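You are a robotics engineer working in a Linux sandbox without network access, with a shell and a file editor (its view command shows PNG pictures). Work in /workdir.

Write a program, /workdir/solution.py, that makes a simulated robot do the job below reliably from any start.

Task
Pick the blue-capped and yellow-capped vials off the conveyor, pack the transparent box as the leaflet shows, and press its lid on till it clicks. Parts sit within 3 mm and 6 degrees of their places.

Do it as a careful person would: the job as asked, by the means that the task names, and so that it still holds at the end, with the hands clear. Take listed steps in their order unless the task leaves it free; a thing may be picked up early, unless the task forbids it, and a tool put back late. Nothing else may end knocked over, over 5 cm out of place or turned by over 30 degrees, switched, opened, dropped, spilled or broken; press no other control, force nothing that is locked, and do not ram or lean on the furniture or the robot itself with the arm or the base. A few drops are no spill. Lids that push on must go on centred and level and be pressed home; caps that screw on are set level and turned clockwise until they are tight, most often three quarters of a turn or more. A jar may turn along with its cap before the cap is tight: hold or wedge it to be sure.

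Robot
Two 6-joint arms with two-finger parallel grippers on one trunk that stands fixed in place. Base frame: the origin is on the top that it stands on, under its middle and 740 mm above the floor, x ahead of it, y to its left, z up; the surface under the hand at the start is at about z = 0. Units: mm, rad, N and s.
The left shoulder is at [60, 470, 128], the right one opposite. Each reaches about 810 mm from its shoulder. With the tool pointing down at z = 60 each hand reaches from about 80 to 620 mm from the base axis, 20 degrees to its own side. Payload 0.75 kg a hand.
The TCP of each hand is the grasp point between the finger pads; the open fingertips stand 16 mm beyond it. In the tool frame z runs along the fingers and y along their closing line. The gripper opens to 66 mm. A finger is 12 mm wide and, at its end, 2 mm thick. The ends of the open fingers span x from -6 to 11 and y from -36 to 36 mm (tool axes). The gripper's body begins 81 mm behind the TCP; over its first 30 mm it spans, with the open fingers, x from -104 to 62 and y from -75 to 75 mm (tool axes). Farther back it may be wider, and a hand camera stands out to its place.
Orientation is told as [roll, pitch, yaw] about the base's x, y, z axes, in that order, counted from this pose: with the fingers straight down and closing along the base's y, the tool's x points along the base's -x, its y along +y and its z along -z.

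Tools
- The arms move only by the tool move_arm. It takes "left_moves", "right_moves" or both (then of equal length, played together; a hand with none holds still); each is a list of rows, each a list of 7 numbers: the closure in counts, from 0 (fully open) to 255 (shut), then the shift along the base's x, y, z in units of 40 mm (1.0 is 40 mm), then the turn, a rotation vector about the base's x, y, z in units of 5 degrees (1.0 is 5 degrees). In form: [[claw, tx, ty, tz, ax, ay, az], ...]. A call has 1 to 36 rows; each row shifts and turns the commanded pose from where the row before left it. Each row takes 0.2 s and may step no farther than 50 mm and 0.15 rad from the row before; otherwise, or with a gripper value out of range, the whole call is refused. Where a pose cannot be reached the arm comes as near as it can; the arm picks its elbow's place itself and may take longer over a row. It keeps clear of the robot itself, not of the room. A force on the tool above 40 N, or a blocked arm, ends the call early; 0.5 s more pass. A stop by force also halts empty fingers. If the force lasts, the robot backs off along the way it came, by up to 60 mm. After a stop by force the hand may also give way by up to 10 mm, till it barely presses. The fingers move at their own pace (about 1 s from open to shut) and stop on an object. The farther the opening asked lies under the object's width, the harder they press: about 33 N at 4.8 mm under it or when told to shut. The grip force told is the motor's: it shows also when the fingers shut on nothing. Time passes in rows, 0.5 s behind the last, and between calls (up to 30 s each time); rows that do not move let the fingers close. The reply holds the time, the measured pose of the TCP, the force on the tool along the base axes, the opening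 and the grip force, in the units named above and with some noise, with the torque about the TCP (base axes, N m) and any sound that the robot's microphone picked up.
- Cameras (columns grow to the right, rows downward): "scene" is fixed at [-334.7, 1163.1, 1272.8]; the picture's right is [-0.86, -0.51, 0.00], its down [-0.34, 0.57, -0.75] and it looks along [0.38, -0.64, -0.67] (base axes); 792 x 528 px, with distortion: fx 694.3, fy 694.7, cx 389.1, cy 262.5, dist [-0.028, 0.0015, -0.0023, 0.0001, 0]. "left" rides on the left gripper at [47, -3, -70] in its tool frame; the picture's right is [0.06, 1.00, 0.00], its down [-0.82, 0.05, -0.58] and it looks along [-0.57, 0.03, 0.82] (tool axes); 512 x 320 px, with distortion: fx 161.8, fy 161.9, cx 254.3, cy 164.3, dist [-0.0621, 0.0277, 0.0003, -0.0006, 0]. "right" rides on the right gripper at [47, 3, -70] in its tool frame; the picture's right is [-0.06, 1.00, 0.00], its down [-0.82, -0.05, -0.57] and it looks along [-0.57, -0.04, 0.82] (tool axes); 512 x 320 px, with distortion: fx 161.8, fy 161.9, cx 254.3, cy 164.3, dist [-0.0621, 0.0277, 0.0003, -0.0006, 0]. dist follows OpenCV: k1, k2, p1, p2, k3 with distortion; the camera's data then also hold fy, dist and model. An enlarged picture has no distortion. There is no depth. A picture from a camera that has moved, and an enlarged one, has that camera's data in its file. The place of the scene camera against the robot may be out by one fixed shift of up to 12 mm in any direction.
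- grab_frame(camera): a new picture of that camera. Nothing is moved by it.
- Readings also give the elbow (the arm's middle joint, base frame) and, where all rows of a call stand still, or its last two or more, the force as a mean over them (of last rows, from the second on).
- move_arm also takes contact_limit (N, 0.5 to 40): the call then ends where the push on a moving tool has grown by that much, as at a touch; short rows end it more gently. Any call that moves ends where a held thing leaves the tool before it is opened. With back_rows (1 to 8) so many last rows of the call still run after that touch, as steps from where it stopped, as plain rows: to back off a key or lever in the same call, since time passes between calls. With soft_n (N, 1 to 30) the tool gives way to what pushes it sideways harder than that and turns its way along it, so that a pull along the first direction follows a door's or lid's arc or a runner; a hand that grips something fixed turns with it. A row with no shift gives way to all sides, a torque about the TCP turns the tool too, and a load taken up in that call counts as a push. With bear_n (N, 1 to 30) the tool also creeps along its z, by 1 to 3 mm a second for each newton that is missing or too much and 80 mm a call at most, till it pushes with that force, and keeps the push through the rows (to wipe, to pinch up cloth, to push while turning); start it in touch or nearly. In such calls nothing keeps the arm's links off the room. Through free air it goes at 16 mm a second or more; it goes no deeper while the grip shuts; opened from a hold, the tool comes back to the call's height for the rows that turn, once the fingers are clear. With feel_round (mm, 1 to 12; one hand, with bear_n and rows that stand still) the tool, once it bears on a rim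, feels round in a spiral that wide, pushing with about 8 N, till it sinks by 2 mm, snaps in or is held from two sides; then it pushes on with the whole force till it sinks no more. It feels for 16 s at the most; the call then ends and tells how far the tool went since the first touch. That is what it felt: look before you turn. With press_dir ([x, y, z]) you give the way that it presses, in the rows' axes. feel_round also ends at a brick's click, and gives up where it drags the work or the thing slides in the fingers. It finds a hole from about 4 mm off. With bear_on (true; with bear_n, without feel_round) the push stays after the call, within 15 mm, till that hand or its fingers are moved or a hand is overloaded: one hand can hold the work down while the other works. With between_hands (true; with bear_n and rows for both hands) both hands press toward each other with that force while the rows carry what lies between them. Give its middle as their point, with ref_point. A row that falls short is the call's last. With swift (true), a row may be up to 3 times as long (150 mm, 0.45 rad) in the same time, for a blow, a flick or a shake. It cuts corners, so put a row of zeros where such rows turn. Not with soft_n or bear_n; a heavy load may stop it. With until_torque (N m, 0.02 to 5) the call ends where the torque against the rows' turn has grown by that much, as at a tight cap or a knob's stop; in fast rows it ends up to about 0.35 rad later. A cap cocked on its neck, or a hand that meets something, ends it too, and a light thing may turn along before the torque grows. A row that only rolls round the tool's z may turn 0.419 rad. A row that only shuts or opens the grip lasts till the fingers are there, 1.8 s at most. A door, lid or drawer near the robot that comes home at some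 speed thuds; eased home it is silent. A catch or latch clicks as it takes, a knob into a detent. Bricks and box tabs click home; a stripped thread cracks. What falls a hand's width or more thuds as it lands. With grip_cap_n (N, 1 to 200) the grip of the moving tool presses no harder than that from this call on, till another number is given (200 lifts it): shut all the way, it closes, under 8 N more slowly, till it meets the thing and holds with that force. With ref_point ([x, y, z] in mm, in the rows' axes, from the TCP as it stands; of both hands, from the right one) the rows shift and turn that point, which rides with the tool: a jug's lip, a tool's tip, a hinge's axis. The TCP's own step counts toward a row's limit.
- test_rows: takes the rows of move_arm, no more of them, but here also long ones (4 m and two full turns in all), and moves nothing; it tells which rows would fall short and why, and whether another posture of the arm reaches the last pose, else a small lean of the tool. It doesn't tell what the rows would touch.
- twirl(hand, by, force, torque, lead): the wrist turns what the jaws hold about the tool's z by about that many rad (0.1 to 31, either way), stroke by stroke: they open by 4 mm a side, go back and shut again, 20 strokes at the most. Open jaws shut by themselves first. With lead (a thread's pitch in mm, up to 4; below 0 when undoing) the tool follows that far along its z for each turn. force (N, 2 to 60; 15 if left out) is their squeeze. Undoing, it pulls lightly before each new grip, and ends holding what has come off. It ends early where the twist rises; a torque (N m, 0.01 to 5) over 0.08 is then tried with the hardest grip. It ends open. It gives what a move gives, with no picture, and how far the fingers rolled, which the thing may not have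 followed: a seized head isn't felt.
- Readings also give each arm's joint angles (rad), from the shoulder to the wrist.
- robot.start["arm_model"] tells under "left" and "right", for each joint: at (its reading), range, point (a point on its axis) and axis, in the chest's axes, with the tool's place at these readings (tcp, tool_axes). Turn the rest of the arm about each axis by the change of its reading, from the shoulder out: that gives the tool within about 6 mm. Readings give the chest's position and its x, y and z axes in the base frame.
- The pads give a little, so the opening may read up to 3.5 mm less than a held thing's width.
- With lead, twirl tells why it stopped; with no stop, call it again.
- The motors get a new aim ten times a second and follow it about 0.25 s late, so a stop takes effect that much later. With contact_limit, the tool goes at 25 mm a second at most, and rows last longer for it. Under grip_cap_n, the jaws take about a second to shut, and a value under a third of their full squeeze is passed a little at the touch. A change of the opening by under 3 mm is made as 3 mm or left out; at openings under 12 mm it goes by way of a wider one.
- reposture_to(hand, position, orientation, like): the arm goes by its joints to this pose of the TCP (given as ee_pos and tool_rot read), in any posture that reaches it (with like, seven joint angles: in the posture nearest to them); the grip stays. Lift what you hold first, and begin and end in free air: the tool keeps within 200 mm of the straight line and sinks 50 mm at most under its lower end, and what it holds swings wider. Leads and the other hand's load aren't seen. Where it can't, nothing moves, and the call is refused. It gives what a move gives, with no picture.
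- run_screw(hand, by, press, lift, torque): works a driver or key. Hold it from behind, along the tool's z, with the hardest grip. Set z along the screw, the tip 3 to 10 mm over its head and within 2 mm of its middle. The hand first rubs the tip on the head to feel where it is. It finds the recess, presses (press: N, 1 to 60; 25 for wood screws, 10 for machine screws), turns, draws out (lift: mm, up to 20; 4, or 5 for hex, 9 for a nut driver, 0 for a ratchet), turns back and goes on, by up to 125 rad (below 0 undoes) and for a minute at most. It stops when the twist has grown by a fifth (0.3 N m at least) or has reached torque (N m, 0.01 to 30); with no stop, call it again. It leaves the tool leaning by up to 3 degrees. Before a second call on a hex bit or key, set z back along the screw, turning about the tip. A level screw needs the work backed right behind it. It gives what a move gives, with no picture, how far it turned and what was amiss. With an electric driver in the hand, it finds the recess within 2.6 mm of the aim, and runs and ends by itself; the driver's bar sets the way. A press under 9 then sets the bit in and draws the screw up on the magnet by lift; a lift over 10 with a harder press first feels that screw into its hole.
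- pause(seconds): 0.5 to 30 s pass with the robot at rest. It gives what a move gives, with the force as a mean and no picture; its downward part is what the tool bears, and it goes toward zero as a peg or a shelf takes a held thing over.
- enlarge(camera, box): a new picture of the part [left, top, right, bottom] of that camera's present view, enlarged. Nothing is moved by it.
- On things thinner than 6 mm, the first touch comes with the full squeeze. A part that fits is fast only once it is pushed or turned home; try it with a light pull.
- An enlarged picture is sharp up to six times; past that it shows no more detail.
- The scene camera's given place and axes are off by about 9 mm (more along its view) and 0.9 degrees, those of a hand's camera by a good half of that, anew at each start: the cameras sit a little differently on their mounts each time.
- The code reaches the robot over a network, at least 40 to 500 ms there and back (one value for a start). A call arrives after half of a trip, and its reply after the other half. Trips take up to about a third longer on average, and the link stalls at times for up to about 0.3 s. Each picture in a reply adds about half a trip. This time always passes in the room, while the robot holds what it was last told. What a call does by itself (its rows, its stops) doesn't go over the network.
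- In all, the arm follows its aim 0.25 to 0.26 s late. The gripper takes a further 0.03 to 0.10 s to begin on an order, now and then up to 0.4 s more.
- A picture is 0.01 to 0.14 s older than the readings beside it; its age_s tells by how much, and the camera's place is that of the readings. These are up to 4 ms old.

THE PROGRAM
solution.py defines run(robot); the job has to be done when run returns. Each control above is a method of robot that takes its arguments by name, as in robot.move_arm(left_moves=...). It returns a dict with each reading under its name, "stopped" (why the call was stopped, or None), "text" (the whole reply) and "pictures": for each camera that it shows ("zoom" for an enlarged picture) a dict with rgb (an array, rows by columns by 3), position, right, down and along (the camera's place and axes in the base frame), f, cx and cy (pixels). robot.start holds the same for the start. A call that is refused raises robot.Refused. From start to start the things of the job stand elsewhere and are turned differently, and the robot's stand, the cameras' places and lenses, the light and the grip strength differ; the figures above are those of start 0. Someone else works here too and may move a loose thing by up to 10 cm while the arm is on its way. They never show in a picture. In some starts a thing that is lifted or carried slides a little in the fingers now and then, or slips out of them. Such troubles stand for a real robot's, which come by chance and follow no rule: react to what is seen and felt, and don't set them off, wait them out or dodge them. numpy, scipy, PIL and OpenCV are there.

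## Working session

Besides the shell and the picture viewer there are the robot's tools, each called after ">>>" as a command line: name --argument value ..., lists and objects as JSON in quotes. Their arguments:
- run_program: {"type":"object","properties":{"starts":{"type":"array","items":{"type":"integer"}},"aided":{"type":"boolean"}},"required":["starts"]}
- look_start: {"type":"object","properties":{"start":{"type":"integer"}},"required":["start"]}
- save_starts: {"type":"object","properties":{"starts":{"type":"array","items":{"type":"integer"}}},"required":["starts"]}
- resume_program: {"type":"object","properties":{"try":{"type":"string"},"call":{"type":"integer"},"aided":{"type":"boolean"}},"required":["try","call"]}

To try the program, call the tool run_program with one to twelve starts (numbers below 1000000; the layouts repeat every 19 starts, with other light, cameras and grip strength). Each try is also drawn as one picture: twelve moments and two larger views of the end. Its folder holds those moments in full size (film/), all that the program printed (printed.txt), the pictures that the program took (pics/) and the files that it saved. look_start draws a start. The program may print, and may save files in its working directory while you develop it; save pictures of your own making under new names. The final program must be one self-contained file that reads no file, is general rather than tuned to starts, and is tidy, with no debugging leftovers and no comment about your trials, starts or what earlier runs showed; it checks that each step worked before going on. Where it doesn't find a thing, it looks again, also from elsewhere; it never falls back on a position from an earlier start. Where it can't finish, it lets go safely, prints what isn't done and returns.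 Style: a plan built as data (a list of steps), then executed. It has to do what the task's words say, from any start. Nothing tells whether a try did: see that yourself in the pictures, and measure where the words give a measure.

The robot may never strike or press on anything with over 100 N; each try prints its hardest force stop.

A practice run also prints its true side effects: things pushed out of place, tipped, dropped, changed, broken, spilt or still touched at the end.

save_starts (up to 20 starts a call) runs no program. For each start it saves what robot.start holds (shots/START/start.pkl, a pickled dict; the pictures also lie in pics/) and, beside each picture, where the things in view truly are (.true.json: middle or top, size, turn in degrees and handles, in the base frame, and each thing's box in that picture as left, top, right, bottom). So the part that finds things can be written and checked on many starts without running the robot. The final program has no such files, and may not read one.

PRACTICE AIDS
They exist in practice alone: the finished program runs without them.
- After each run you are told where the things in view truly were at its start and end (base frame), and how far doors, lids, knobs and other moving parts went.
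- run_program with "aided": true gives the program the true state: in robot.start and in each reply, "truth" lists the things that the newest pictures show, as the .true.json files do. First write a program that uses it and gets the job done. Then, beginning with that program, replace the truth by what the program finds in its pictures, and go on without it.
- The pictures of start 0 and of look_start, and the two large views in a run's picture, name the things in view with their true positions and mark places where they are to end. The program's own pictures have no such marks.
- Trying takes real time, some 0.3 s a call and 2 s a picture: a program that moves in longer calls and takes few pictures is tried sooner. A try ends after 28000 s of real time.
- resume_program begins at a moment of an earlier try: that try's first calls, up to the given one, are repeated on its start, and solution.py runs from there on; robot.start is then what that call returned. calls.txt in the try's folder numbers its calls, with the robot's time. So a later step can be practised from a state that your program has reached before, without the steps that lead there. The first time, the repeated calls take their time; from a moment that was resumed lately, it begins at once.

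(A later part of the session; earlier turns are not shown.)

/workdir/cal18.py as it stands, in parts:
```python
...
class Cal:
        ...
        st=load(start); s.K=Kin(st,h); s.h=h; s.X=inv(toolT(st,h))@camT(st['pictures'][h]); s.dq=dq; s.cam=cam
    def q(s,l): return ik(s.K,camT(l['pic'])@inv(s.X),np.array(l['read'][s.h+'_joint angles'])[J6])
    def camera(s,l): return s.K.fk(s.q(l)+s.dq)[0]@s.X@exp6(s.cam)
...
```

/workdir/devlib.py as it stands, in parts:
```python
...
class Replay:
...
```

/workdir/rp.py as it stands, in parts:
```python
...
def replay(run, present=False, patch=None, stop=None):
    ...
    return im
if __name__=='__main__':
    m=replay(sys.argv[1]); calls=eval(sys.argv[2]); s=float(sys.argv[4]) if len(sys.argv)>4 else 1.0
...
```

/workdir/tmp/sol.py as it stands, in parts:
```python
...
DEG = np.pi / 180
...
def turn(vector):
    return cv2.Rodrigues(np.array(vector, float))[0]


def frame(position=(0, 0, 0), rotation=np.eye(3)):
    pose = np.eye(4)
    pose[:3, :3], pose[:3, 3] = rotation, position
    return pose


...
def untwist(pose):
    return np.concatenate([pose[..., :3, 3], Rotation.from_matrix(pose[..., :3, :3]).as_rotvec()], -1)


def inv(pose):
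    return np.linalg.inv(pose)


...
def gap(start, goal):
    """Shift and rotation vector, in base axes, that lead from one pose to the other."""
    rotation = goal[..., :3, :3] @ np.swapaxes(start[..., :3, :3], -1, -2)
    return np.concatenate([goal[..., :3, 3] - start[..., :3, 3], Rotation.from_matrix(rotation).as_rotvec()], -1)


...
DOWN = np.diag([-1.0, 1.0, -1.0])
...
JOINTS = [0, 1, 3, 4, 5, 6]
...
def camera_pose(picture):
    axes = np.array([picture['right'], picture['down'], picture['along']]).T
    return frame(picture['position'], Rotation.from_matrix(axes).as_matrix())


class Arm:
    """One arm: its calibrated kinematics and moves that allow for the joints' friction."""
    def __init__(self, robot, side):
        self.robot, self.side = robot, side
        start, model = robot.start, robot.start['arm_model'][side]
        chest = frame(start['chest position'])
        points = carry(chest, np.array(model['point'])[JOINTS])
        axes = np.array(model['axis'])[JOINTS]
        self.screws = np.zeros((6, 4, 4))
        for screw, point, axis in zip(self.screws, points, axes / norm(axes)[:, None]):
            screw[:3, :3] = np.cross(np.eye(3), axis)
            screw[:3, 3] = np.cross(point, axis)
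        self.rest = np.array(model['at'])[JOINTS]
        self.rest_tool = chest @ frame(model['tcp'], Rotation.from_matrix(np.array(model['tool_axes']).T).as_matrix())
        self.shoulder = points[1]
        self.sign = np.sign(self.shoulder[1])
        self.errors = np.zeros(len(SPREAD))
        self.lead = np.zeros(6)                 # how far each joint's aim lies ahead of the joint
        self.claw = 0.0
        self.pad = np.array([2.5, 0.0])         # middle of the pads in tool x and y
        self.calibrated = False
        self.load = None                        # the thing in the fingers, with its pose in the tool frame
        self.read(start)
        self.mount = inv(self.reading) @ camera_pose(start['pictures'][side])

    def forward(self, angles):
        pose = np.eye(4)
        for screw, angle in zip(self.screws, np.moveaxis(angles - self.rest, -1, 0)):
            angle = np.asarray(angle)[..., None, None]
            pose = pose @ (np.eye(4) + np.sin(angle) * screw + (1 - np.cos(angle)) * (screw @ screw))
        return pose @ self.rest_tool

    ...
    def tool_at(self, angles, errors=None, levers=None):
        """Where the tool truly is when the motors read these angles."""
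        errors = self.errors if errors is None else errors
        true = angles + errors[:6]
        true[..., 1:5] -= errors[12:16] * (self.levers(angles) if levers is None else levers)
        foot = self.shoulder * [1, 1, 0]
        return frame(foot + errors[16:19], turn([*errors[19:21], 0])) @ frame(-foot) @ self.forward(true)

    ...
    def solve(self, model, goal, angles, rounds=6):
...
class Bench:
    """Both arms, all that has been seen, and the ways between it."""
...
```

View /workdir/tmp/v.png

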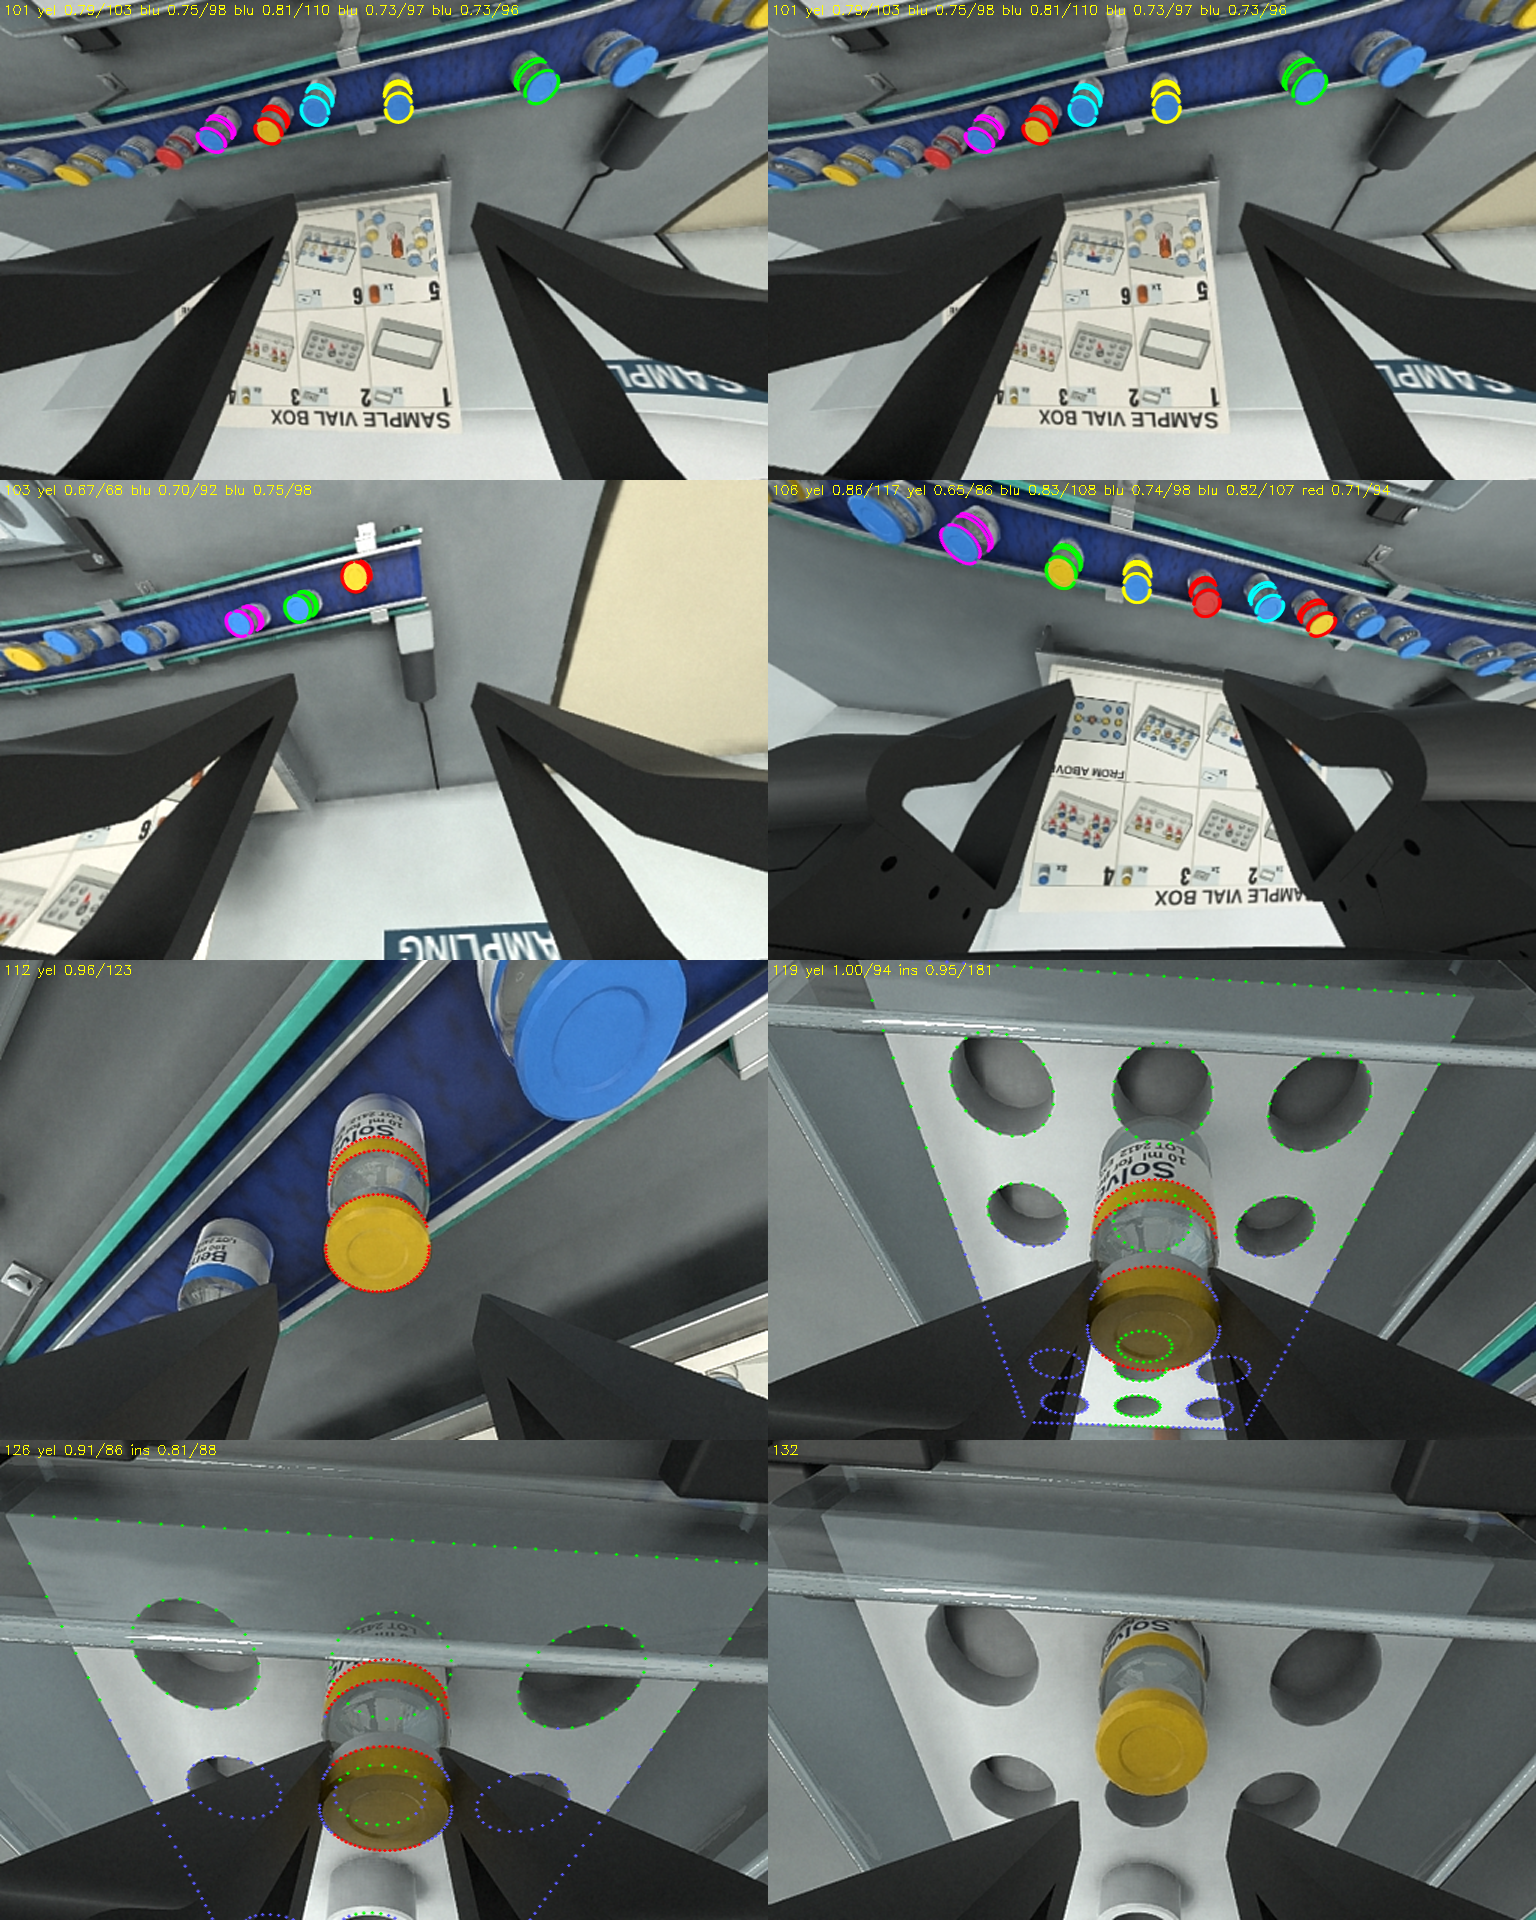

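```bash
cd /workdir && cat > t9.py <<'E'
from rp import *
def patch(m):
    of=m.Arm.follow; m.F=[]
    def follow(s,trail,touching=False):
        a0=s.angles.copy(); l0=s.lead.copy(); i=m._STATE['rec'].i
        of(s,trail,touching)
        last=(trail[-1]-trail[max(0,len(trail)-3)]) if len(trail)>2 else trail[-1]-a0
        m.F.append((i+1,s.side,len(trail),(trail[-1]-a0)/DEG,last/DEG,(s.angles-trail[-1])/DEG,l0/DEG,gap(s.tool_at(trail[-1]),s.tool)[:3],s.angles/DEG,s.load is not None))
    m.Arm.follow=follow
if __name__=='__main__':
    m=replay(sys.argv[1],patch=patch)
    f=lambda v,w=6,p=2:' '.join('%*.*f'%(w,p,x) for x in v)
    for r in m.F:
        if eval(sys.argv[2],{'c':r[0]}): print('%3d %s n%2d step %s | miss %s | lead0 %s | mm %s'%(r[0],r[1][0],r[2],f(r[3],6,2),f(r[5],5),f(r[6][1:3],5),f(r[7],5,1)))
E
python3 t9.py 016_start18 "49<c<75 or c>108"; cut -d' ' -f1,2,4 runs/016_start18/calls.txt | head -56 | tr '\n' ';'
```

```text
find the insert and calibrate the arm beside it: the left arm has no clear way
replay error ValueError('operands could not be broadcast together with shapes (0,1) (2,5) ')
 51 l n16 step  54.38  34.39 -21.37   0.05 -22.73  -6.15 | miss  0.06 -0.62  2.19  0.07 -1.34 -0.04 | lead0 -0.75  0.40 | mm  -2.4   3.3  -6.1
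 52 l n 2 step  -0.07   1.12   0.80  -0.04  -2.15  -0.06 | miss  0.02 -0.07 -0.14 -0.08  0.29 -0.09 | lead0  0.75 -0.40 | mm  -0.1   0.4   1.3
 54 l n 9 step  11.11 -52.71  73.23  -7.28 -19.49  39.71 | miss  0.78 -1.33 -0.74 -1.19  1.78  0.99 | lead0  0.75  0.40 | mm   0.3   0.7   8.9
 55 l n 3 step  -0.80   3.79   3.15   0.78  -6.62  -0.35 | miss  0.21 -0.37  0.11 -0.46  0.31  0.54 | lead0 -0.75  0.40 | mm   0.1   1.3   1.0
 57 l n 6 step  -0.13   5.16   3.27  -0.52  -8.43   0.85 | miss -0.41  0.31 -0.37  0.75  0.26 -1.11 | lead0  0.75  0.40 | mm   0.4  -0.8   0.0
 60 l n 6 step   0.05  -9.59  -8.78   1.67  18.27  -2.50 | miss  0.20 -0.00  0.17 -0.15 -0.49 -0.32 | lead0  0.75  0.40 | mm  -0.3  -0.9  -0.6
 61 l n11 step -11.02  54.56 -75.81   6.80  20.47 -38.07 | miss -0.20  1.09  0.11  0.87 -0.08 -0.30 | lead0 -0.75 -0.40 | mm  -1.0  -0.6 -10.8
 62 l n 1 step   0.19  -0.78   3.19  -0.85  -3.53   0.20 | miss  0.14  0.69 -0.33 -0.30  0.19  0.05 | lead0  0.75 -0.40 | mm  -0.1  -0.7  -4.7
 64 l n 3 step  -0.09  -0.20   2.05   0.32  -2.35   0.08 | miss -0.01  0.22 -0.43  0.02  0.45  0.21 | lead0 -0.75  0.40 | mm   0.1  -0.1   0.2
 66 l n 2 step   0.00   0.00   1.00  -0.01  -1.19  -0.23 | miss -0.03 -0.11  0.26  0.15 -0.07  0.22 | lead0 -0.75  0.40 | mm  -0.5   0.7  -0.4
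 67 l n 1 step   0.03   0.00   0.24  -0.14  -0.51  -0.24 | miss -0.01 -0.08  0.10  0.12 -0.21  0.07 | lead0 -0.64  0.40 | mm  -0.1  -0.4   0.3
 68 l n 1 step   0.01   0.00   0.34  -0.11  -0.30  -0.08 | miss -0.03 -0.02  0.18  0.19 -0.24 -0.32 | lead0 -0.56  0.40 | mm  -0.3  -0.2  -0.7
 69 l n 3 step   0.03   0.81   0.75  -0.17  -1.09   0.28 | miss  0.06 -0.82  0.28 -0.13 -0.03 -0.04 | lead0 -0.54  0.40 | mm  -0.4   0.6   6.2
 71 l n14 step  -0.08   2.74   5.81   0.21  -8.03  -0.11 | miss  0.02 -1.57  0.93  0.05 -0.69  0.14 | lead0  1.57  0.12 | mm  -0.3   0.1  10.0
 72 l n 3 step  -0.02   2.28  -2.07  -0.02   1.12  -0.17 | miss -0.04 -1.49  0.95 -0.09 -0.39  0.13 | lead0  2.32 -0.53 | mm   0.1   1.5   9.0
 73 l n 3 step   0.04   1.50  -0.99   0.09   0.42  -0.12 | miss  0.18 -1.49  0.93 -0.27 -0.41  0.48 | lead0  2.24 -1.35 | mm  -1.3   0.8   9.1
109 r n 6 step  -3.86 -37.88  37.18  -0.87   0.80   5.61 | miss  0.55 -0.14 -1.24 -0.34  0.88  0.45 | lead0 -0.75 -0.40 | mm  -0.3   0.8   6.9
110 l n16 step  44.90  58.31 -44.38  -2.22 -33.05   6.08 | miss  0.26 -0.16  2.73 -0.26 -1.55  0.25 | lead0 -0.75  0.40 | mm  -4.6   2.7 -14.0
111 l n 1 step  -0.26   0.56   0.43   0.20  -2.01  -0.11 | miss  0.23  0.14 -0.45 -0.13  0.86  0.38 | lead0  0.75 -0.40 | mm  -2.0  -0.3   0.5
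113 l n 6 step  -0.15   1.58   4.02  -0.02  -6.14  -0.04 | miss -0.31 -0.16 -0.14  0.26 -0.12 -0.29 | lead0  0.75  0.40 | mm   2.4   0.7   2.5
116 l n 6 step   0.01  -1.60 -11.69   0.22  13.29  -0.50 | miss  0.09  1.68 -1.93 -0.32  1.20  0.58 | lead0  0.75  0.40 | mm   2.3  -2.5  -5.9
117 l n 7 step   7.30 -21.14  41.20  15.81 -17.07 -45.56 | miss -0.79 -0.26 -0.55  1.96  1.65 -1.71 | lead0 -0.75 -0.40 | mm  -0.9   1.6   5.3
118 l n 4 step   0.79   2.42   3.99  -0.91  -7.08  -0.03 | miss  0.31 -1.05  0.41 -0.25 -0.23  0.15 | lead0 -0.75  0.40 | mm  -2.1   0.1   6.1
120 l n 5 step   0.29   2.75  -0.88  -1.53   0.26   1.31 | miss  0.16 -0.14  0.43 -0.35 -0.23  0.57 | lead0  0.75  0.40 | mm  -1.1   1.3  -1.3
122 l n 2 step  -0.11   0.57   0.02   0.45  -0.56  -0.69 | miss -0.24 -0.00  0.08  0.41 -0.14 -0.33 | lead0  0.75 -0.40 | mm   1.0   0.3  -0.1
123 l n 1 step   0.24   0.13   0.05  -0.35  -0.11   0.25 | miss  0.04 -0.09  0.19 -0.17 -0.15  0.20 | lead0  0.75  0.32 | mm  -0.1   0.6  -0.3
124 l n 1 step  -0.04   0.22  -0.06   0.22  -0.10  -0.28 | miss  0.07  0.13 -0.07 -0.12  0.07  0.10 | lead0  0.75  0.21 | mm  -0.2  -0.1  -0.8
125 l n 3 step  -0.07   0.87   1.10   0.53  -2.05  -0.71 | miss  0.05  0.14 -0.16  0.24  0.07 -0.25 | lead0  0.75 -0.33 | mm  -0.6  -1.1  -0.1
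127 l n 3 step  -0.10   0.68   0.92   0.21  -1.62  -0.32 | miss  0.07 -0.10 -0.41  0.10  0.51 -0.08 | lead0  0.61  0.56 | mm  -0.5  -1.3   2.7
128 l n 1 step  -0.07   0.12   0.39  -0.09  -0.51   0.07 | miss  0.06 -0.12 -0.33  0.19  0.36 -0.12 | lead0  0.85  0.81 | mm  -0.5  -1.4   2.6
129 l n 1 step  -0.06   0.13   0.33  -0.19  -0.36   0.12 | miss  0.05 -0.14 -0.28  0.26  0.22 -0.24 | lead0  0.87  0.73 | mm  -0.4  -1.6   2.6
131 l n 3 step   0.01  -2.80  -2.80  -1.21   5.43   1.80 | miss -0.03  0.81 -0.45 -0.17  0.18  0.11 | lead0  0.89  0.68 | mm   1.2  -0.8  -4.2
133 l n 1 step   0.00  -0.68  -0.86  -0.27   1.50   0.44 | miss  0.07  0.13 -0.01 -0.01 -0.14  0.07 | lead0 -0.75 -0.40 | mm  -0.2  -0.6  -0.9
134 l n16 step -52.96 -42.57  10.38 -12.57  47.20  38.89 | miss  1.40 -0.28 -1.94 -0.53  1.32  0.87 | lead0 -0.75 -0.40 | mm  -0.7  -3.3  11.0
135 r n 6 step   6.06  25.96   0.52   0.71 -35.90  -3.41 | miss -0.29 -0.11  1.02  0.25 -0.06 -0.35 | lead0 -0.75  0.40 | mm  -4.5  -2.1  -5.0
136 r n 2 step   0.27   1.28   1.61  -0.25  -3.74   0.33 | miss  0.06  0.35 -0.30 -0.35 -0.07  0.38 | lead0  0.75 -0.40 | mm   1.9  -0.2  -0.6
138 r n 6 step  -0.06   2.49   3.87   0.35  -6.35  -0.39 | miss -0.13 -0.03  0.24  0.18 -0.15 -0.29 | lead0  0.75  0.40 | mm  -0.7  -0.5  -1.0
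141 r n 6 step   0.07  -4.78  -9.47  -0.11  14.26   0.26 | miss -0.01  0.41 -0.14 -0.23  0.11  0.33 | lead0  0.75  0.40 | mm   0.7  -0.7  -2.0
142 r n16 step  44.39  11.04  -4.87   5.84  -4.43 -32.30 | miss -0.41  0.01 -0.22  0.57  0.54 -0.54 | lead0 -0.75 -0.40 | mm   0.7  -1.0   1.0
143 r n 4 step   0.39   2.19   3.73  -0.20  -6.21  -0.22 | miss -0.07 -0.34  0.33  0.29 -0.14 -0.31 | lead0  0.75 -0.40 | mm  -0.8  -0.7   0.9
145 r n 4 step   0.46   2.24  -0.63  -1.11  -0.06   1.00 | miss -0.11  0.04  0.05 -0.02 -0.35 -0.18 | lead0  0.75  0.40 | mm   1.3   0.2  -0.4
147 r n 2 step   0.21   0.38   0.40  -0.13  -0.47   0.29 | miss -0.00 -0.08 -0.01  0.14  0.30 -0.03 | lead0  0.75 -0.40 | mm  -0.8  -0.5   0.6
148 r n 1 step   0.00   0.21   0.14  -0.12  -0.56  -0.00 | miss  0.07  0.10 -0.00 -0.15  0.02  0.21 | lead0  0.75  0.40 | mm  -0.2  -0.1  -0.8
149 r n 4 step  -0.08   1.06   1.19   0.30  -2.35  -0.49 | miss  0.04 -0.21  0.06 -0.17 -0.07  0.21 | lead0  0.75  0.40 | mm   0.2  -0.0   1.2
151 r n 3 step  -0.17   1.08   0.80   0.44  -1.73  -0.60 | miss  0.10 -0.46  0.24 -0.11 -0.39  0.41 | lead0  0.96  0.34 | mm  -0.0   0.6   2.4
152 r n 1 step  -0.10   0.49  -0.27   0.12   0.40  -0.43 | miss  0.01 -0.46  0.23  0.10 -0.41  0.20 | lead0  1.21  0.16 | mm   0.2   0.7   2.4
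153 r n 1 step  -0.01   0.46  -0.23  -0.11   0.41  -0.20 | miss  0.09 -0.34  0.01 -0.16 -0.19  0.15 | lead0  1.21 -0.63 | mm   0.4   0.9   2.5
155 r n 3 step   0.03  -3.39  -3.38  -0.49   6.74   0.87 | miss  0.22  0.28  0.27 -0.46 -0.43  0.51 | lead0  1.09 -0.41 | mm  -0.3  -0.2  -3.4
1 3.5 move_arm;2 6.7 move_arm;3 7.0 grab_frame;4 11.3 move_arm;5 11.6 grab_frame;6 13.9 move_arm;7 14.2 enlarge;8 18.9 move_arm;9 19.1 enlarge;10 22.9 move_arm;11 23.2 enlarge;12 25.2 move_arm;13 26.5 move_arm;14 28.0 move_arm;15 36.0 move_arm;16 37.1 move_arm;17 37.4 grab_frame;18 41.6 move_arm;19 41.9 grab_frame;20 44.6 move_arm;21 44.9 enlarge;22 51.3 move_arm;23 51.6 enlarge;24 60.1 move_arm;25 63.9 move_arm;26 64.2 enlarge;27 67.8 move_arm;28 68.1 enlarge;29 70.9 move_arm;30 71.2 enlarge;31 77.8 move_arm;32 78.1 enlarge;33 82.0 move_arm;34 82.3 enlarge;35 88.8 move_arm;36 89.0 enlarge;37 92.8 move_arm;38 93.1 enlarge;39 99.2 move_arm;40 99.5 grab_frame;41 103.3 move_arm;42 103.6 grab_frame;43 107.4 move_arm;44 107.7 grab_frame;45 112.7 move_arm;46 112.9 grab_frame;47 116.7 move_arm;48 117.0 grab_frame;49 120.3 move_arm;50 120.7 grab_frame;51 125.6 move_arm;52 127.2 move_arm;53 127.5 grab_frame;54 130.8 move_arm;55 132.8 move_arm;56 133.1 grab_frame;
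```

```bash
cd /workdir && cat > t10.py <<'E'
from rp import *
def patch(m):
    ol=m.Bench.look; m.D=[]
    def look(s,arm,*a,**k):
        v=ol(s,arm,*a,**k); m.D.append((v.call,(v.angles-arm.angles)/DEG,gap(arm.tool,arm.tool_at(v.angles))[:3])); return v
    m.Bench.look=look
    os_=m.Arm.send; m.S=[]
    def send(s,steps,**o):
        a0=s.angles.copy(); p0=s.reading.copy(); r=os_(s,steps,**o)
        m.S.append((m._STATE['rec'].i,s.side,np.array(steps),a0,s.angles.copy(),s)); return r
    m.Arm.send=send
m=replay(sys.argv[1],patch=patch)
for c,d,g in m.D:
    if c>50: print(c,d,g)
# track the commanded pose from the start, exactly
for side in ('left','right'):
    C=None
    for c,sd,steps,a0,a1,arm in m.S:
        if sd!=side: continue
        if C is None: C=arm.forward(a0); q=a0
        for st in steps: C=frame(C[:3,3]+st[:3],turn(st[3:])@C[:3,:3]); q=arm.solve(arm.forward,C,q,8)
        if c>108 and side=='left' or c>134 and side=='right': print(c,side[0],len(steps),'aim-meas',(q-a1)/DEG,'moved',(a1-a0)/DEG, gap(arm.forward(a1),C)/np.repeat([1,DEG],3))
E
python3 t10.py 016_start18 | cut -c1-200 | tail -62
```

```text
77 [-0.04 -0.42  0.35 -0.03  0.11 -0.22] [-0.78  1.88  1.53]
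79 [ 0.05 -0.12  0.22 -0.02 -0.02  0.12] [-0.57  0.68 -0.27]
82 [-0.13  0.    0.13  0.18 -0.12 -0.22] [ 0.39 -0.28 -0.62]
84 [ 0.05 -0.02 -0.03 -0.06 -0.04  0.01] [0.01 0.26 0.22]
86 [ 0.12  0.02  0.22 -0.11 -0.17  0.17] [-0.61  0.25 -1.11]
88 [ 0.11 -0.1   0.14 -0.12 -0.02  0.09] [-0.31 -0.41 -0.07]
90 [-0.06 -0.01  0.01 -0.02 -0.05 -0.13] [ 0.59 -0.09  0.06]
92 [-0.08  0.2  -0.28  0.02  0.2  -0.27] [ 0.82  0.13 -0.17]
94 [-0.15  0.17 -0.17 -0.06  0.13 -0.1 ] [ 1.06 -0.45 -0.05]
96 [-0.02  0.41 -0.69 -0.04  0.29  0.11] [ 1.27  0.52 -0.38]
98 [ 0.13  0.11 -0.15 -0.21  0.13  0.1 ] [-0.21  0.47  0.05]
101 [ 0.02 -0.12  0.22  0.04 -0.14  0.01] [-0.49  0.11 -0.26]
103 [ 0.06 -0.08  0.03 -0.11  0.07  0.03] [-0.51  0.06  0.39]
106 [-0.03 -0.16  0.29  0.01 -0.24 -0.05] [-0.1  -0.4  -0.25]
108 [-0.06 -0.   -0.    0.    0.03 -0.08] [-0.05 -0.41  0.02]
112 [ 0.07 -0.18  0.29 -0.13 -0.08  0.14] [-0.76  0.48  0.04]
119 [ 0.02 -0.27  0.47  0.01 -0.16 -0.07] [-1.08  1.52 -0.39]
121 [-0.01 -0.26  0.39 -0.01 -0.14 -0.08] [-0.66  1.39 -0.06]
126 [-0.   -0.25  0.4  -0.06 -0.09 -0.01] [-0.74  1.63 -0.18]
132 [ 0.02 -0.27  0.34 -0.1  -0.09  0.05] [-0.63  1.29  0.24]
137 [-0.06 -0.04  0.14  0.08 -0.09 -0.09] [-0.37 -0.24 -0.47]
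144 [-0.11  0.06 -0.1  -0.    0.1  -0.14] [ 0.73 -0.26  0.04]
146 [-0.17  0.11 -0.19  0.17  0.15 -0.26] [0.9  0.03 0.12]
150 [-0.1   0.06 -0.11  0.02  0.11 -0.11] [ 0.7  -0.11  0.1 ]
156 [-0.16  0.07 -0.21  0.1   0.16 -0.28] [1.08 0.07 0.5 ]
110 l 18 aim-meas [ 0.73  1.37 -3.16 -1.18  1.62  1.3 ] moved [ 45.16  58.15 -41.64  -2.48 -34.6    6.33] [ 1.84 -7.42  4.73  0.33 -0.73  0.46]
111 l 3 aim-meas [ 0.26  1.15 -1.78 -0.87  0.71  0.78] moved [-0.03  0.7  -0.02  0.07 -1.16  0.27] [ 3.1  -3.43 -0.87  0.44 -0.44  0.41]
113 l 8 aim-meas [ 0.57  1.11 -1.34 -1.39  0.72  1.4 ] moved [-0.45  1.43  3.89  0.24 -6.26 -0.33] [ 0.72 -3.21 -3.4   0.94 -0.39  0.48]
114 l 3 aim-meas [ 0.61  1.11 -1.53 -1.37  1.14  1.43] moved [-0.04 -0.    0.19 -0.02 -0.42 -0.03] [ 0.02 -3.11 -2.7   1.09 -0.22  0.49]
115 l 3 aim-meas [ 0.62  1.1  -1.5  -1.37  1.13  1.44] moved [-0.01  0.01 -0.02  0.    0.01 -0.01] [-0.08 -3.11 -2.7   1.09 -0.22  0.49]
116 l 8 aim-meas [ 0.54 -1.52 -1.28 -0.75  0.55  0.35] moved [  0.1    0.08 -13.62  -0.1   14.48   0.08] [-1.72 -2.44 22.86 -1.31 -1.94 -0.16]
117 l 9 aim-meas [ 1.3  -1.73  0.41 -1.72 -1.49  1.9 ] moved [  6.5  -21.4   40.65  17.77 -15.41 -47.27] [-3.32 -3.65 11.31 -1.26 -2.29  0.35]
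118 l 6 aim-meas [ 1.    0.72  0.17 -1.83 -1.28  2.  ] moved [ 1.1   1.38  4.4  -1.16 -7.31  0.13] [-1.16 -2.84 -6.71  0.69 -1.01  0.43]
120 l 7 aim-meas [ 0.81  0.86 -1.07 -1.47 -0.69  1.6 ] moved [ 0.45  2.6  -0.45 -1.88  0.03  1.88] [ 1.53 -6.9  -1.16  0.02 -1.15  0.21]
122 l 4 aim-meas [ 0.82  0.84 -0.32 -1.67 -0.86  1.75] moved [-0.35  0.57  0.1   0.86 -0.7  -1.02] [ 0.06 -3.49 -5.18  0.6  -0.96  0.28]
123 l 3 aim-meas [ 1.01  0.94 -0.44 -1.7  -0.7   1.74] moved [ 0.28  0.03  0.24 -0.52 -0.25  0.45] [-1.35 -4.24 -5.43  0.71 -0.91  0.02]
124 l 3 aim-meas [ 0.74  0.8  -0.98 -1.39 -0.93  1.45] moved [ 0.03  0.35 -0.13  0.1  -0.03 -0.18] [ 2.13 -6.99 -1.06 -0.18 -1.25  0.21]
125 l 5 aim-meas [ 0.7   0.64 -0.06 -1.66 -1.01  1.77] moved [-0.02  1.01  0.94  0.77 -1.98 -0.96] [ 0.34 -2.22 -4.89  0.52 -1.    0.4 ]
127 l 5 aim-meas [ 0.68  0.86  0.2  -1.55 -1.46  1.65] moved [-0.03  0.58  0.51  0.31 -1.1  -0.4 ] [ 0.2  -1.82 -7.69  0.54 -0.96  0.43]
128 l 3 aim-meas [ 0.69  0.88  0.12 -1.85 -1.31  1.89] moved [-0.02 -0.    0.05  0.1  -0.15 -0.05] [ 0.5  -1.41 -7.73  0.75 -1.04  0.45]
129 l 3 aim-meas [ 0.7   0.9   0.07 -1.92 -1.16  2.01] moved [-0.01 -0.02  0.05  0.07 -0.14 -0.12] [ 0.4  -1.21 -7.73  0.86 -0.98  0.49]
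130 l 3 aim-meas [ 0.71  0.89  0.09 -2.02 -1.08  2.1 ] moved [-0.01  0.01 -0.01  0.1  -0.08 -0.08] [ 0.3  -0.81 -7.83  0.97 -0.97  0.49]
131 l 5 aim-meas [ 0.79 -1.47 -0.61 -1.5  -0.74  1.55] moved [-0.02 -1.99 -3.25 -1.37  5.61  1.91] [ 1.36 -5.99 15.2  -1.58 -2.21  0.23]
133 l 3 aim-meas [ 0.72 -1.57 -0.64 -1.47 -0.58  1.44] moved [ 0.07 -0.55 -0.87 -0.29  1.36  0.51] [ 1.42 -5.29 16.12 -1.59 -2.21  0.21]
134 l 18 aim-meas [ 1.18 -0.72  0.16 -1.19 -0.33  1.16] moved [-51.56 -42.85   8.44 -13.1   48.51  39.76] [-1.21 -0.07  1.76  1.05 -1.    0.22]
135 r 8 aim-meas [ 0.7   1.21 -0.31 -1.23 -1.43  1.24] moved [  5.77  25.85   1.54   0.96 -35.96  -3.76] [ 6.48  2.69 -5.07 -0.74 -0.8  -0.06]
136 r 4 aim-meas [ 0.64  0.89  0.75 -1.15 -1.34  1.17] moved [ 0.33  1.63  1.31 -0.59 -3.81  0.71] [ 0.51  1.2  -9.   -0.85  0.02 -0.01]
138 r 8 aim-meas [ 0.53  0.96  0.47 -1.2  -1.2   1.4 ] moved [-0.19  2.46  4.11  0.53 -6.51 -0.69] [ 0.81  0.62 -7.92 -0.78 -0.03 -0.22]
139 r 3 aim-meas [ 0.61  0.94  0.26 -1.61 -0.7   1.7 ] moved [-0.08  0.03  0.21  0.4  -0.5  -0.3 ] [ 0.51 -0.08 -6.92 -1.14  0.14 -0.28]
140 r 3 aim-meas [ 0.64  0.98  0.19 -1.63 -0.55  1.73] moved [-0.03 -0.05  0.08  0.02 -0.14 -0.03] [ 0.41  0.02 -6.92 -1.18  0.25 -0.28]
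141 r 8 aim-meas [ 0.77 -0.92 -0.45 -1.37 -0.39  1.15] moved [ 0.06 -4.37 -9.6  -0.34 14.37  0.58] [ 2.57  1.5   9.33 -0.6  -2.04 -0.04]
142 r 18 aim-meas [ 0.58  0.22  0.25 -0.97 -1.83  0.64] moved [ 43.98  11.05  -5.09   6.41  -3.9  -32.83] [ 1.49  4.72 -2.08  0.69 -1.4   0.17]
143 r 6 aim-meas [ 0.65  0.58  0.73 -1.52 -1.71  1.09] moved [ 0.32  1.85  4.05  0.09 -6.35 -0.53] [ 0.34  1.09 -7.34 -0.33 -1.23  0.15]
145 r 6 aim-meas [ 0.75  0.55 -0.12 -1.53 -1.33  1.48] moved [ 0.35  2.27 -0.58 -1.13 -0.4   0.82] [ 1.39  4.61 -2.83  0.16 -1.44 -0.06]
147 r 4 aim-meas [ 0.76  0.62  0.68 -1.67 -1.62  1.52] moved [ 0.2   0.3   0.38  0.01 -0.17  0.26] [-0.26  1.09 -7.43 -0.41 -1.25 -0.02]
148 r 3 aim-meas [ 0.68  0.52  0.68 -1.53 -1.64  1.33] moved [ 0.07  0.32  0.14 -0.27 -0.55  0.21] [-0.1   1.15 -6.66 -0.25 -1.22  0.05]
149 r 6 aim-meas [ 0.47  0.74  0.63 -1.35 -1.59  1.2 ] moved [-0.04  0.84  1.25  0.13 -2.42 -0.28] [ 0.54  0.41 -7.88 -0.34 -0.97 -0.07]
151 r 5 aim-meas [ 0.42  0.99  0.46 -1.44 -1.28  1.06] moved [-0.07  0.61  1.03  0.33 -2.13 -0.19] [ 0.71 -0.41 -9.01 -0.72 -0.83  0.1 ]
152 r 3 aim-meas [ 0.5   0.99 -0.33 -1.65 -0.96  1.25] moved [-0.09  0.03 -0.04  0.23 -0.01 -0.23] [ 2.58  2.94 -5.27 -0.39 -1.2   0.1 ]
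153 r 3 aim-meas [ 0.42  0.87 -0.11 -1.59 -1.19  1.3 ] moved [ 0.08  0.12 -0.23 -0.26  0.23 -0.05] [ 2.73  2.35 -5.39 -0.26 -1.21 -0.06]
154 r 3 aim-meas [ 0.51  0.7  -0.09 -1.79 -1.15  1.52] moved [-0.08  0.17 -0.02  0.2  -0.04 -0.22] [ 2.63  2.35 -4.29 -0.24 -1.38 -0.08]
155 r 5 aim-meas [ 0.63 -1.38 -0.4  -1.4  -0.87  1.15] moved [ 0.25 -3.11 -3.11 -0.95  6.31  1.39] [ 2.56  5.51 12.87  1.71 -2.27  0.05]
```

```bash
cd /workdir && cat > t11.py <<'E'
from rp import *
def patch(m):
    ol=m.Bench.look; m.D=[]
    orr=m.Arm.read
    def read(s,reply):
        orr(s,reply); s.raw=np.array(reply[s.side+'_joint angles'])[JOINTS]; s.elbow=np.array(reply[s.side+'_elbow'])
    m.Arm.read=read
    def look(s,arm,*a,**k):
        v=ol(s,arm,*a,**k); m.D.append((v.call,arm.side,(v.angles-arm.raw)/DEG,(arm.angles-arm.raw)/DEG,gap(arm.forward(arm.raw),arm.forward(v.angles))/np.repeat([1,DEG],3),gap(arm.forward(arm.raw),arm.reading)/np.repeat([1,DEG],3),untwist(inv(arm.forward(arm.raw)@arm.mount)@v.told)/np.repeat([1,DEG],3))); return v
    m.Bench.look=look
m=replay(sys.argv[1],patch=patch)
f=lambda v,w=5,p=2:' '.join('%*.*f'%(w,p,x) for x in v)
for c,sd,a,b,g,h,k in m.D[8:]:
    print('%3d'%c,sd[0],'cam-raw',f(g),'| tcp-raw',f(h),'| in cam',f(k))
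p=m.rob.start['pictures']['left']; print({k:v for k,v in p.items() if k!='rgb'}); print(m.rob.start['arm_model']['left'])
E
python3 t11.py 016_start18 | cut -c1-1500 | tail -48
```

```text
find the insert and calibrate the arm beside it: the left arm has no clear way
replay error ValueError('operands could not be broadcast together with shapes (0,1) (2,5) ')
 28 l cam-raw -0.26  2.05 -0.31 -0.02 -0.04 -0.03 | tcp-raw -0.10 -0.02 -0.40 -0.08 -0.03  0.05 | in cam -1.33 -1.05 -1.18  0.02 -0.02  0.04
 30 l cam-raw  0.50  2.29 -0.11 -0.03 -0.12  0.03 | tcp-raw  0.25  0.19 -0.25  0.04  0.02  0.04 | in cam -1.75 -1.05 -1.21  0.08  0.08  0.05
 32 l cam-raw -0.54  0.17  0.70  0.08  0.02 -0.01 | tcp-raw -0.12  0.05  0.17  0.12 -0.04 -0.03 | in cam -0.08 -0.26 -0.85  0.01  0.07  0.03
 34 l cam-raw -0.21  0.54 -0.50  0.08  0.00  0.04 | tcp-raw -0.21  0.23 -0.47  0.08  0.00  0.08 | in cam  0.21 -0.65 -0.09  0.03  0.06  0.06
 36 l cam-raw  1.38  0.71 -0.22 -0.07  0.10 -0.03 | tcp-raw  0.12  0.07 -0.21 -0.04  0.06 -0.02 | in cam -1.67  0.08 -0.36  0.00  0.10  0.07
 38 l cam-raw  0.89  0.35 -0.29 -0.03 -0.05 -0.02 | tcp-raw  0.15  0.41 -0.01  0.04 -0.06 -0.05 | in cam -0.70  0.36  0.53  0.01 -0.05 -0.03
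 40 l cam-raw -1.00  0.97 -0.46  0.00  0.10 -0.19 | tcp-raw -0.33 -0.12 -0.40  0.00  0.10 -0.05 | in cam -0.31 -1.09 -0.67  0.04 -0.20  0.04
 42 l cam-raw -0.80  0.82  0.71 -0.10 -0.03  0.06 | tcp-raw  0.08  0.13  0.86 -0.08 -0.00  0.08 | in cam -0.25 -0.26 -1.33 -0.10  0.02 -0.06
 44 l cam-raw -0.36  1.85 -0.11  0.01  0.02  0.04 | tcp-raw  0.10  0.41 -0.04 -0.03 -0.01  0.08 | in cam -0.73 -1.13 -1.34  0.00  0.02 -0.05
 46 l cam-raw -0.78  0.37 -0.59  0.06  0.07  0.05 | tcp-raw  0.01  0.35 -0.49  0.02  0.08 -0.03 | in cam  0.12 -0.85 -0.33  0.08  0.06  0.01
 48 l cam-raw -0.64  0.15 -0.17  0.02  0.16  0.03 | tcp-raw -0.38  0.12 -0.63  0.05  0.13 -0.03 | in cam  0.02 -0.36 -0.32  0.16  0.01 -0.03
 50 l cam-raw -0.86 -0.35  0.10 -0.03  0.04 -0.04 | tcp-raw -0.09 -0.27 -0.36 -0.10  0.06 -0.01 | in cam -0.42 -0.56 -0.51  0.03 -0.06  0.01
 53 l cam-raw -1.12  1.13  0.18 -0.04 -0.05 -0.06 | tcp-raw -0.55 -0.27  0.26 -0.06 -0.04 -0.06 | in cam -0.66 -1.01 -1.12 -0.05 -0.01  0.07
 56 l cam-raw -1.39  0.78 -0.39  0.04  0.01 -0.06 | tcp-raw -0.54  0.25 -0.20 -0.05  0.02 -0.09 | in cam -0.37 -1.33 -0.78  0.04 -0.02  0.06
 63 l cam-raw -0.72  1.68 -0.94  0.13 -0.06 -0.06 | tcp-raw  0.02  0.25 -1.04  0.09 -0.10 -0.04 | in cam -0.11 -1.83 -0.56  0.10  0.03  0.11
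 65 l cam-raw -1.05  1.45 -0.11  0.05 -0.04  0.04 | tcp-raw -0.21  0.06 -0.09  0.09 -0.02  0.07 | in cam -0.57 -1.30 -1.09  0.03  0.07  0.01
 70 l cam-raw -0.96  1.49 -0.14  0.04  0.05  0.04 | tcp-raw -0.08  0.25  0.06  0.03  0.06  0.09 | in cam -0.38 -1.27 -1.10  0.05  0.01 -0.05
 77 l cam-raw -0.53  2.34  0.89  0.07  0.03 -0.22 | tcp-raw  0.25  0.47 -0.64  0.05  0.11 -0.02 | in cam -0.72 -0.44 -2.28  0.07 -0.21  0.08
 79 l cam-raw -0.53  0.73 -0.11  0.03 -0.02 -0.01 | tcp-raw  0.04  0.04  0.15 -0.02 -0.04 -0.07 | in cam  0.40 -0.57 -0.58 -0.00  0.02  0.04
 82 r cam-raw  0.51 -0.67  0.00  0.07 -0.07  0.05 | tcp-raw  0.12 -0.38  0.63 -0.01 -0.13  0.04 | in cam -0.90  0.16 -0.12 -0.07  0.08 -0.04
 84 r cam-raw -0.17  0.37 -0.11 -0.04 -0.09  0.06 | tcp-raw -0.19  0.10 -0.34 -0.06  0.02  0.02 | in cam -0.24 -0.49 -0.02 -0.06  0.09 -0.00
 86 r cam-raw -0.55  0.62 -0.85  0.08 -0.05  0.04 | tcp-raw  0.09  0.36  0.25  0.10  0.08 -0.02 | in cam  0.16 -1.10 -0.38 -0.00  0.08  0.07
 88 r cam-raw -0.57 -0.30 -0.32  0.03 -0.08  0.12 | tcp-raw -0.24  0.11 -0.27 -0.01  0.01  0.07 | in cam -0.46 -0.51 -0.49 -0.04  0.14 -0.04
 90 r cam-raw  0.31  0.17  0.14 -0.05  0.04  0.06 | tcp-raw -0.29  0.25  0.07 -0.04  0.07 -0.03 | in cam -0.45  0.19  0.09  0.03  0.07 -0.03
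 92 r cam-raw  0.90  0.18 -0.21 -0.02  0.07  0.24 | tcp-raw  0.08  0.05 -0.02  0.04  0.05  0.02 | in cam -1.19 -0.40 -0.06 -0.02  0.22 -0.10
 94 r cam-raw  0.59 -0.36 -0.20 -0.09  0.05  0.05 | tcp-raw -0.48  0.08 -0.15 -0.00  0.05  0.04 | in cam -0.52 -0.38 -0.41  0.05  0.09  0.06
 96 r cam-raw  1.21  0.59 -0.07  0.02 -0.05  0.08 | tcp-raw -0.05  0.01  0.31  0.07 -0.05 -0.00 | in cam -0.93 -0.47 -0.94  0.03  0.08 -0.06
 98 r cam-raw -0.23  0.54 -0.17 -0.17 -0.15  0.03 | tcp-raw  0.01  0.04 -0.25 -0.06  0.01 -0.02 | in cam -0.91 -0.08  0.11  0.04  0.22  0.04
101 l cam-raw -0.41  0.05 -0.10 -0.04  0.01  0.02 | tcp-raw  0.09 -0.05  0.15  0.01  0.01  0.06 | in cam -0.00 -0.32 -0.26  0.00 -0.01 -0.05
103 l cam-raw -0.64  0.35  0.32  0.03  0.03 -0.02 | tcp-raw -0.13  0.30 -0.06 -0.08  0.03 -0.01 | in cam  0.21 -0.33 -0.66  0.04  0.01  0.03
106 r cam-raw -0.32 -0.13 -0.21  0.06 -0.01  0.09 | tcp-raw -0.22  0.27  0.03 -0.00  0.06  0.02 | in cam -0.19 -0.41 -0.18 -0.03  0.11 -0.00
108 r cam-raw  0.16  0.06  0.16  0.08 -0.01  0.12 | tcp-raw  0.21  0.47  0.14  0.09 -0.04  0.10 | in cam -0.18  0.18 -0.03 -0.04  0.13 -0.04
112 l cam-raw -1.59  0.38  0.01 -0.01  0.05  0.02 | tcp-raw -0.82 -0.10 -0.02 -0.09  0.11 -0.03 | in cam -0.70 -0.84 -1.17  0.03 -0.01 -0.05
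119 l cam-raw -1.00  1.45 -0.29  0.05 -0.01 -0.01 | tcp-raw  0.11 -0.06  0.10  0.01 -0.00  0.02 | in cam -0.86 -1.06 -1.07  0.05 -0.01  0.02
121 l cam-raw -1.09  1.44  0.12 -0.02 -0.09 -0.11 | tcp-raw -0.41  0.05  0.18 -0.03 -0.05 -0.06 | in cam -0.91 -0.89 -1.27 -0.02 -0.03  0.13
126 l cam-raw -0.71  1.39 -0.12 -0.02 -0.01  0.05 | tcp-raw  0.06 -0.24  0.07 -0.11  0.02  0.07 | in cam -0.65 -1.02 -1.06 -0.02  0.05 -0.03
132 l cam-raw -0.93  1.59 -0.03  0.04 -0.11 -0.06 | tcp-raw -0.28  0.30 -0.26 -0.01 -0.03 -0.06 | in cam -0.83 -1.00 -1.28  0.04  0.02  0.12
137 r cam-raw -0.25 -0.14 -0.71  0.08  0.10 -0.04 | tcp-raw  0.13  0.12 -0.23  0.02  0.07 -0.04 | in cam -0.09 -0.59  0.29  0.08  0.05  0.10
144 r cam-raw  0.98 -0.63 -0.35 -0.13  0.09  0.04 | tcp-raw  0.23 -0.36 -0.39 -0.07  0.08  0.00 | in cam -1.10 -0.55 -0.17  0.13  0.10  0.03
146 r cam-raw  0.21 -0.19 -0.47 -0.16  0.15  0.02 | tcp-raw -0.70 -0.19 -0.56 -0.16  0.01  0.01 | in cam -0.37 -0.24  0.22  0.16  0.13  0.09
150 r cam-raw  0.06  0.19 -0.27 -0.05  0.14  0.06 | tcp-raw -0.65  0.31 -0.37 -0.01  0.11  0.06 | in cam -0.26  0.02  0.33  0.05  0.14  0.05
156 r cam-raw  1.06 -0.03  0.37 -0.01  0.00  0.10 | tcp-raw -0.03 -0.07 -0.11 -0.03 -0.05  0.03 | in cam -1.19  0.20 -0.25  0.01  0.07 -0.07
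{'position': array([265.3, 166.2, 336.3]), 'right': array([-0.06,  1.  ,  0.01]), 'down': array([0.82, 0.04, 0.57]), 'along': array([ 0.57,  0.04, -0.82]), 'f': 161.8, 'cx': 254.3, 'cy': 164.3, 'fy': 161.9, 'dist': array([-0.06,  0.03,  0.  , -0.  ,  0.  ]), 'model': 'radial', 'age_s': 0.025}
{'at': [0.87528, 0.13212, 0.0, 1.27898, 0.0, 1.74184, 0.87284], 'range': [[-3.05433, 3.05433], [-1.81514, 1.22173], [0.0, 0.0], [0.03491, 3.10669], [-3.05433, 3.05433], [-1.8326, 2.19911], [-3.05433, 3.05433]], 'point': [[60.0, 470.0, -48.0], [60.0, 470.0, 0.0], [60.0, 470.0, 0.0], [123.2, 394.3, 289.6], [249.7, 242.7, 321.4], [313.0, 167.0, 337.3], [312.2, 167.9, 232.5]], 'axis': [[0.0, 0.0, -1.0], [0.7677, 0.6408, 0.0], [0.0, 0.0, 0.0], [0.7677, 0.6408, 0.0], [-0.6327, 0.7579, -0.159], [0.7677, 0.6408, 0.0001], [0.0072, -0.0087, 0.9999]], 'slides': [False, False, False, False, False, False, False], 'tcp': [311.6, 168.7, 137.6], 'tool_axes': [[-1.0, 0.0016, 0.0064], [0.0017, 1.0, 0.0087], [-0.0064, 0.0087, -0.9999]]}
```

```bash
cd /workdir && cat > t12.py <<'E'
from rp import *
for run in sys.argv[1:]:
  rob=Replay(run)
  for side in ('left','right'):
    last=rob.start; P=[(last,last['pictures'][side],0)]; prev=None
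    for i,(n,k,r) in enumerate(rob.log):
        if r.get('pictures'):
            if k['camera']==side: P.append((last,list(r['pictures'].values())[0],i+1))
        else: last=r
    if len(P)<5: continue
    T=np.array([frame(r[side+'_ee_pos'],Rotation.from_euler('xyz',r[side+'_tool_rot']).as_matrix()@DOWN) for r,p,i in P]); C=np.array([camera_pose(p) for r,p,i in P])
    A=np.concatenate([np.c_[t[:3,:3],np.eye(3)] for t in T]); b=(C[:,:3,3]-T[:,:3,3]).ravel()
    x=np.linalg.lstsq(A,b,rcond=None)[0]; res=(b-A@x).reshape(-1,3)
    rot=untwist(inv(T)@C@inv(inv(T[0])@C[0]))[:,3:]/DEG
    print(run,side,len(P),'mount',x[:3],'delta',x[3:],'res rms',np.sqrt((res**2).mean(0)),'max',abs(res).max(0),'rot std',np.round(rot.std(0),3))
    if run==sys.argv[1] and side=='left':
        for (r,p,i),e,q in list(zip(P,res,rot))[-14:]: print(i,e,q, np.round(p['position'],3))
E
python3 t12.py 016_start18 015_start0 015_start2 015_start6
```

```text
016_start18 left 35 mount [ 47.21  -2.77 -70.16] delta [0.34 0.93 0.41] res rms [0.18 0.16 0.33] max [0.42 0.27 1.55] rot std [0.05 0.04 0.05]
53 [ 0.2   0.2  -0.17] [-0.02  0.01 -0.  ] [259.9  35.4 175.1]
56 [-0.08 -0.27 -0.22] [-0.07  0.06 -0.02] [ 89.3 283.1 132.7]
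63 [0.13 0.22 0.03] [0.03 0.05 0.02] [259.9  32.2 182. ]
65 [-0.04  0.27 -0.19] [-0.   -0.05  0.03] [259.4  32.5 173.1]
70 [-0.05  0.08 -0.3 ] [-0.01  0.    0.05] [258.8  33.8 158.3]
77 [-0.07  0.15  1.55] [0.01 0.04 0.21] [309.1  82.6 235.9]
79 [ 0.01  0.27 -0.17] [-0.05  0.04 -0.05] [181.   34.7 237.2]
101 [-0.09  0.14 -0.27] [ 0.06 -0.01  0.02] [331.6 163.5 310.3]
103 [-0.   -0.15  0.18] [-0.11  0.03  0.01] [411.8 414.1 340.7]
112 [-0.12 -0.15  0.03] [-0.1   0.01 -0.01] [378.4  84.  182.8]
119 [-0.37  0.08 -0.34] [0.01 0.04 0.04] [270.9 134.2 150.6]
121 [ 0.03 -0.03 -0.08] [-0.03  0.01  0.05] [272.  132.4 134.8]
126 [-0.07  0.13 -0.11] [-0.02  0.09  0.02] [272.8 130.7 115.5]
132 [-0.02 -0.17  0.26] [-0.07  0.05  0.02] [274.5 128.6 138.4]
016_start18 right 17 mount [ 47.31   2.86 -70.04] delta [ 0.26  0.37 -1.04] res rms [0.17 0.16 0.32] max [0.34 0.35 0.93] rot std [0.05 0.05 0.05]
015_start0 left 30 mount [ 47.26  -2.81 -69.95] delta [-0.66  0.78  0.53] res rms [0.12 0.14 0.14] max [0.35 0.36 0.27] rot std [0.07 0.07 0.05]
015_start2 left 30 mount [ 47.33  -2.9  -69.95] delta [0.91 0.1  0.47] res rms [0.17 0.18 0.18] max [0.33 0.47 0.38] rot std [0.05 0.04 0.04]
015_start6 left 30 mount [ 47.22  -2.76 -70.02] delta [0.56 0.42 0.3 ] res rms [0.16 0.16 0.21] max [0.31 0.41 0.76] rot std [0.07 0.07 0.05]
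```

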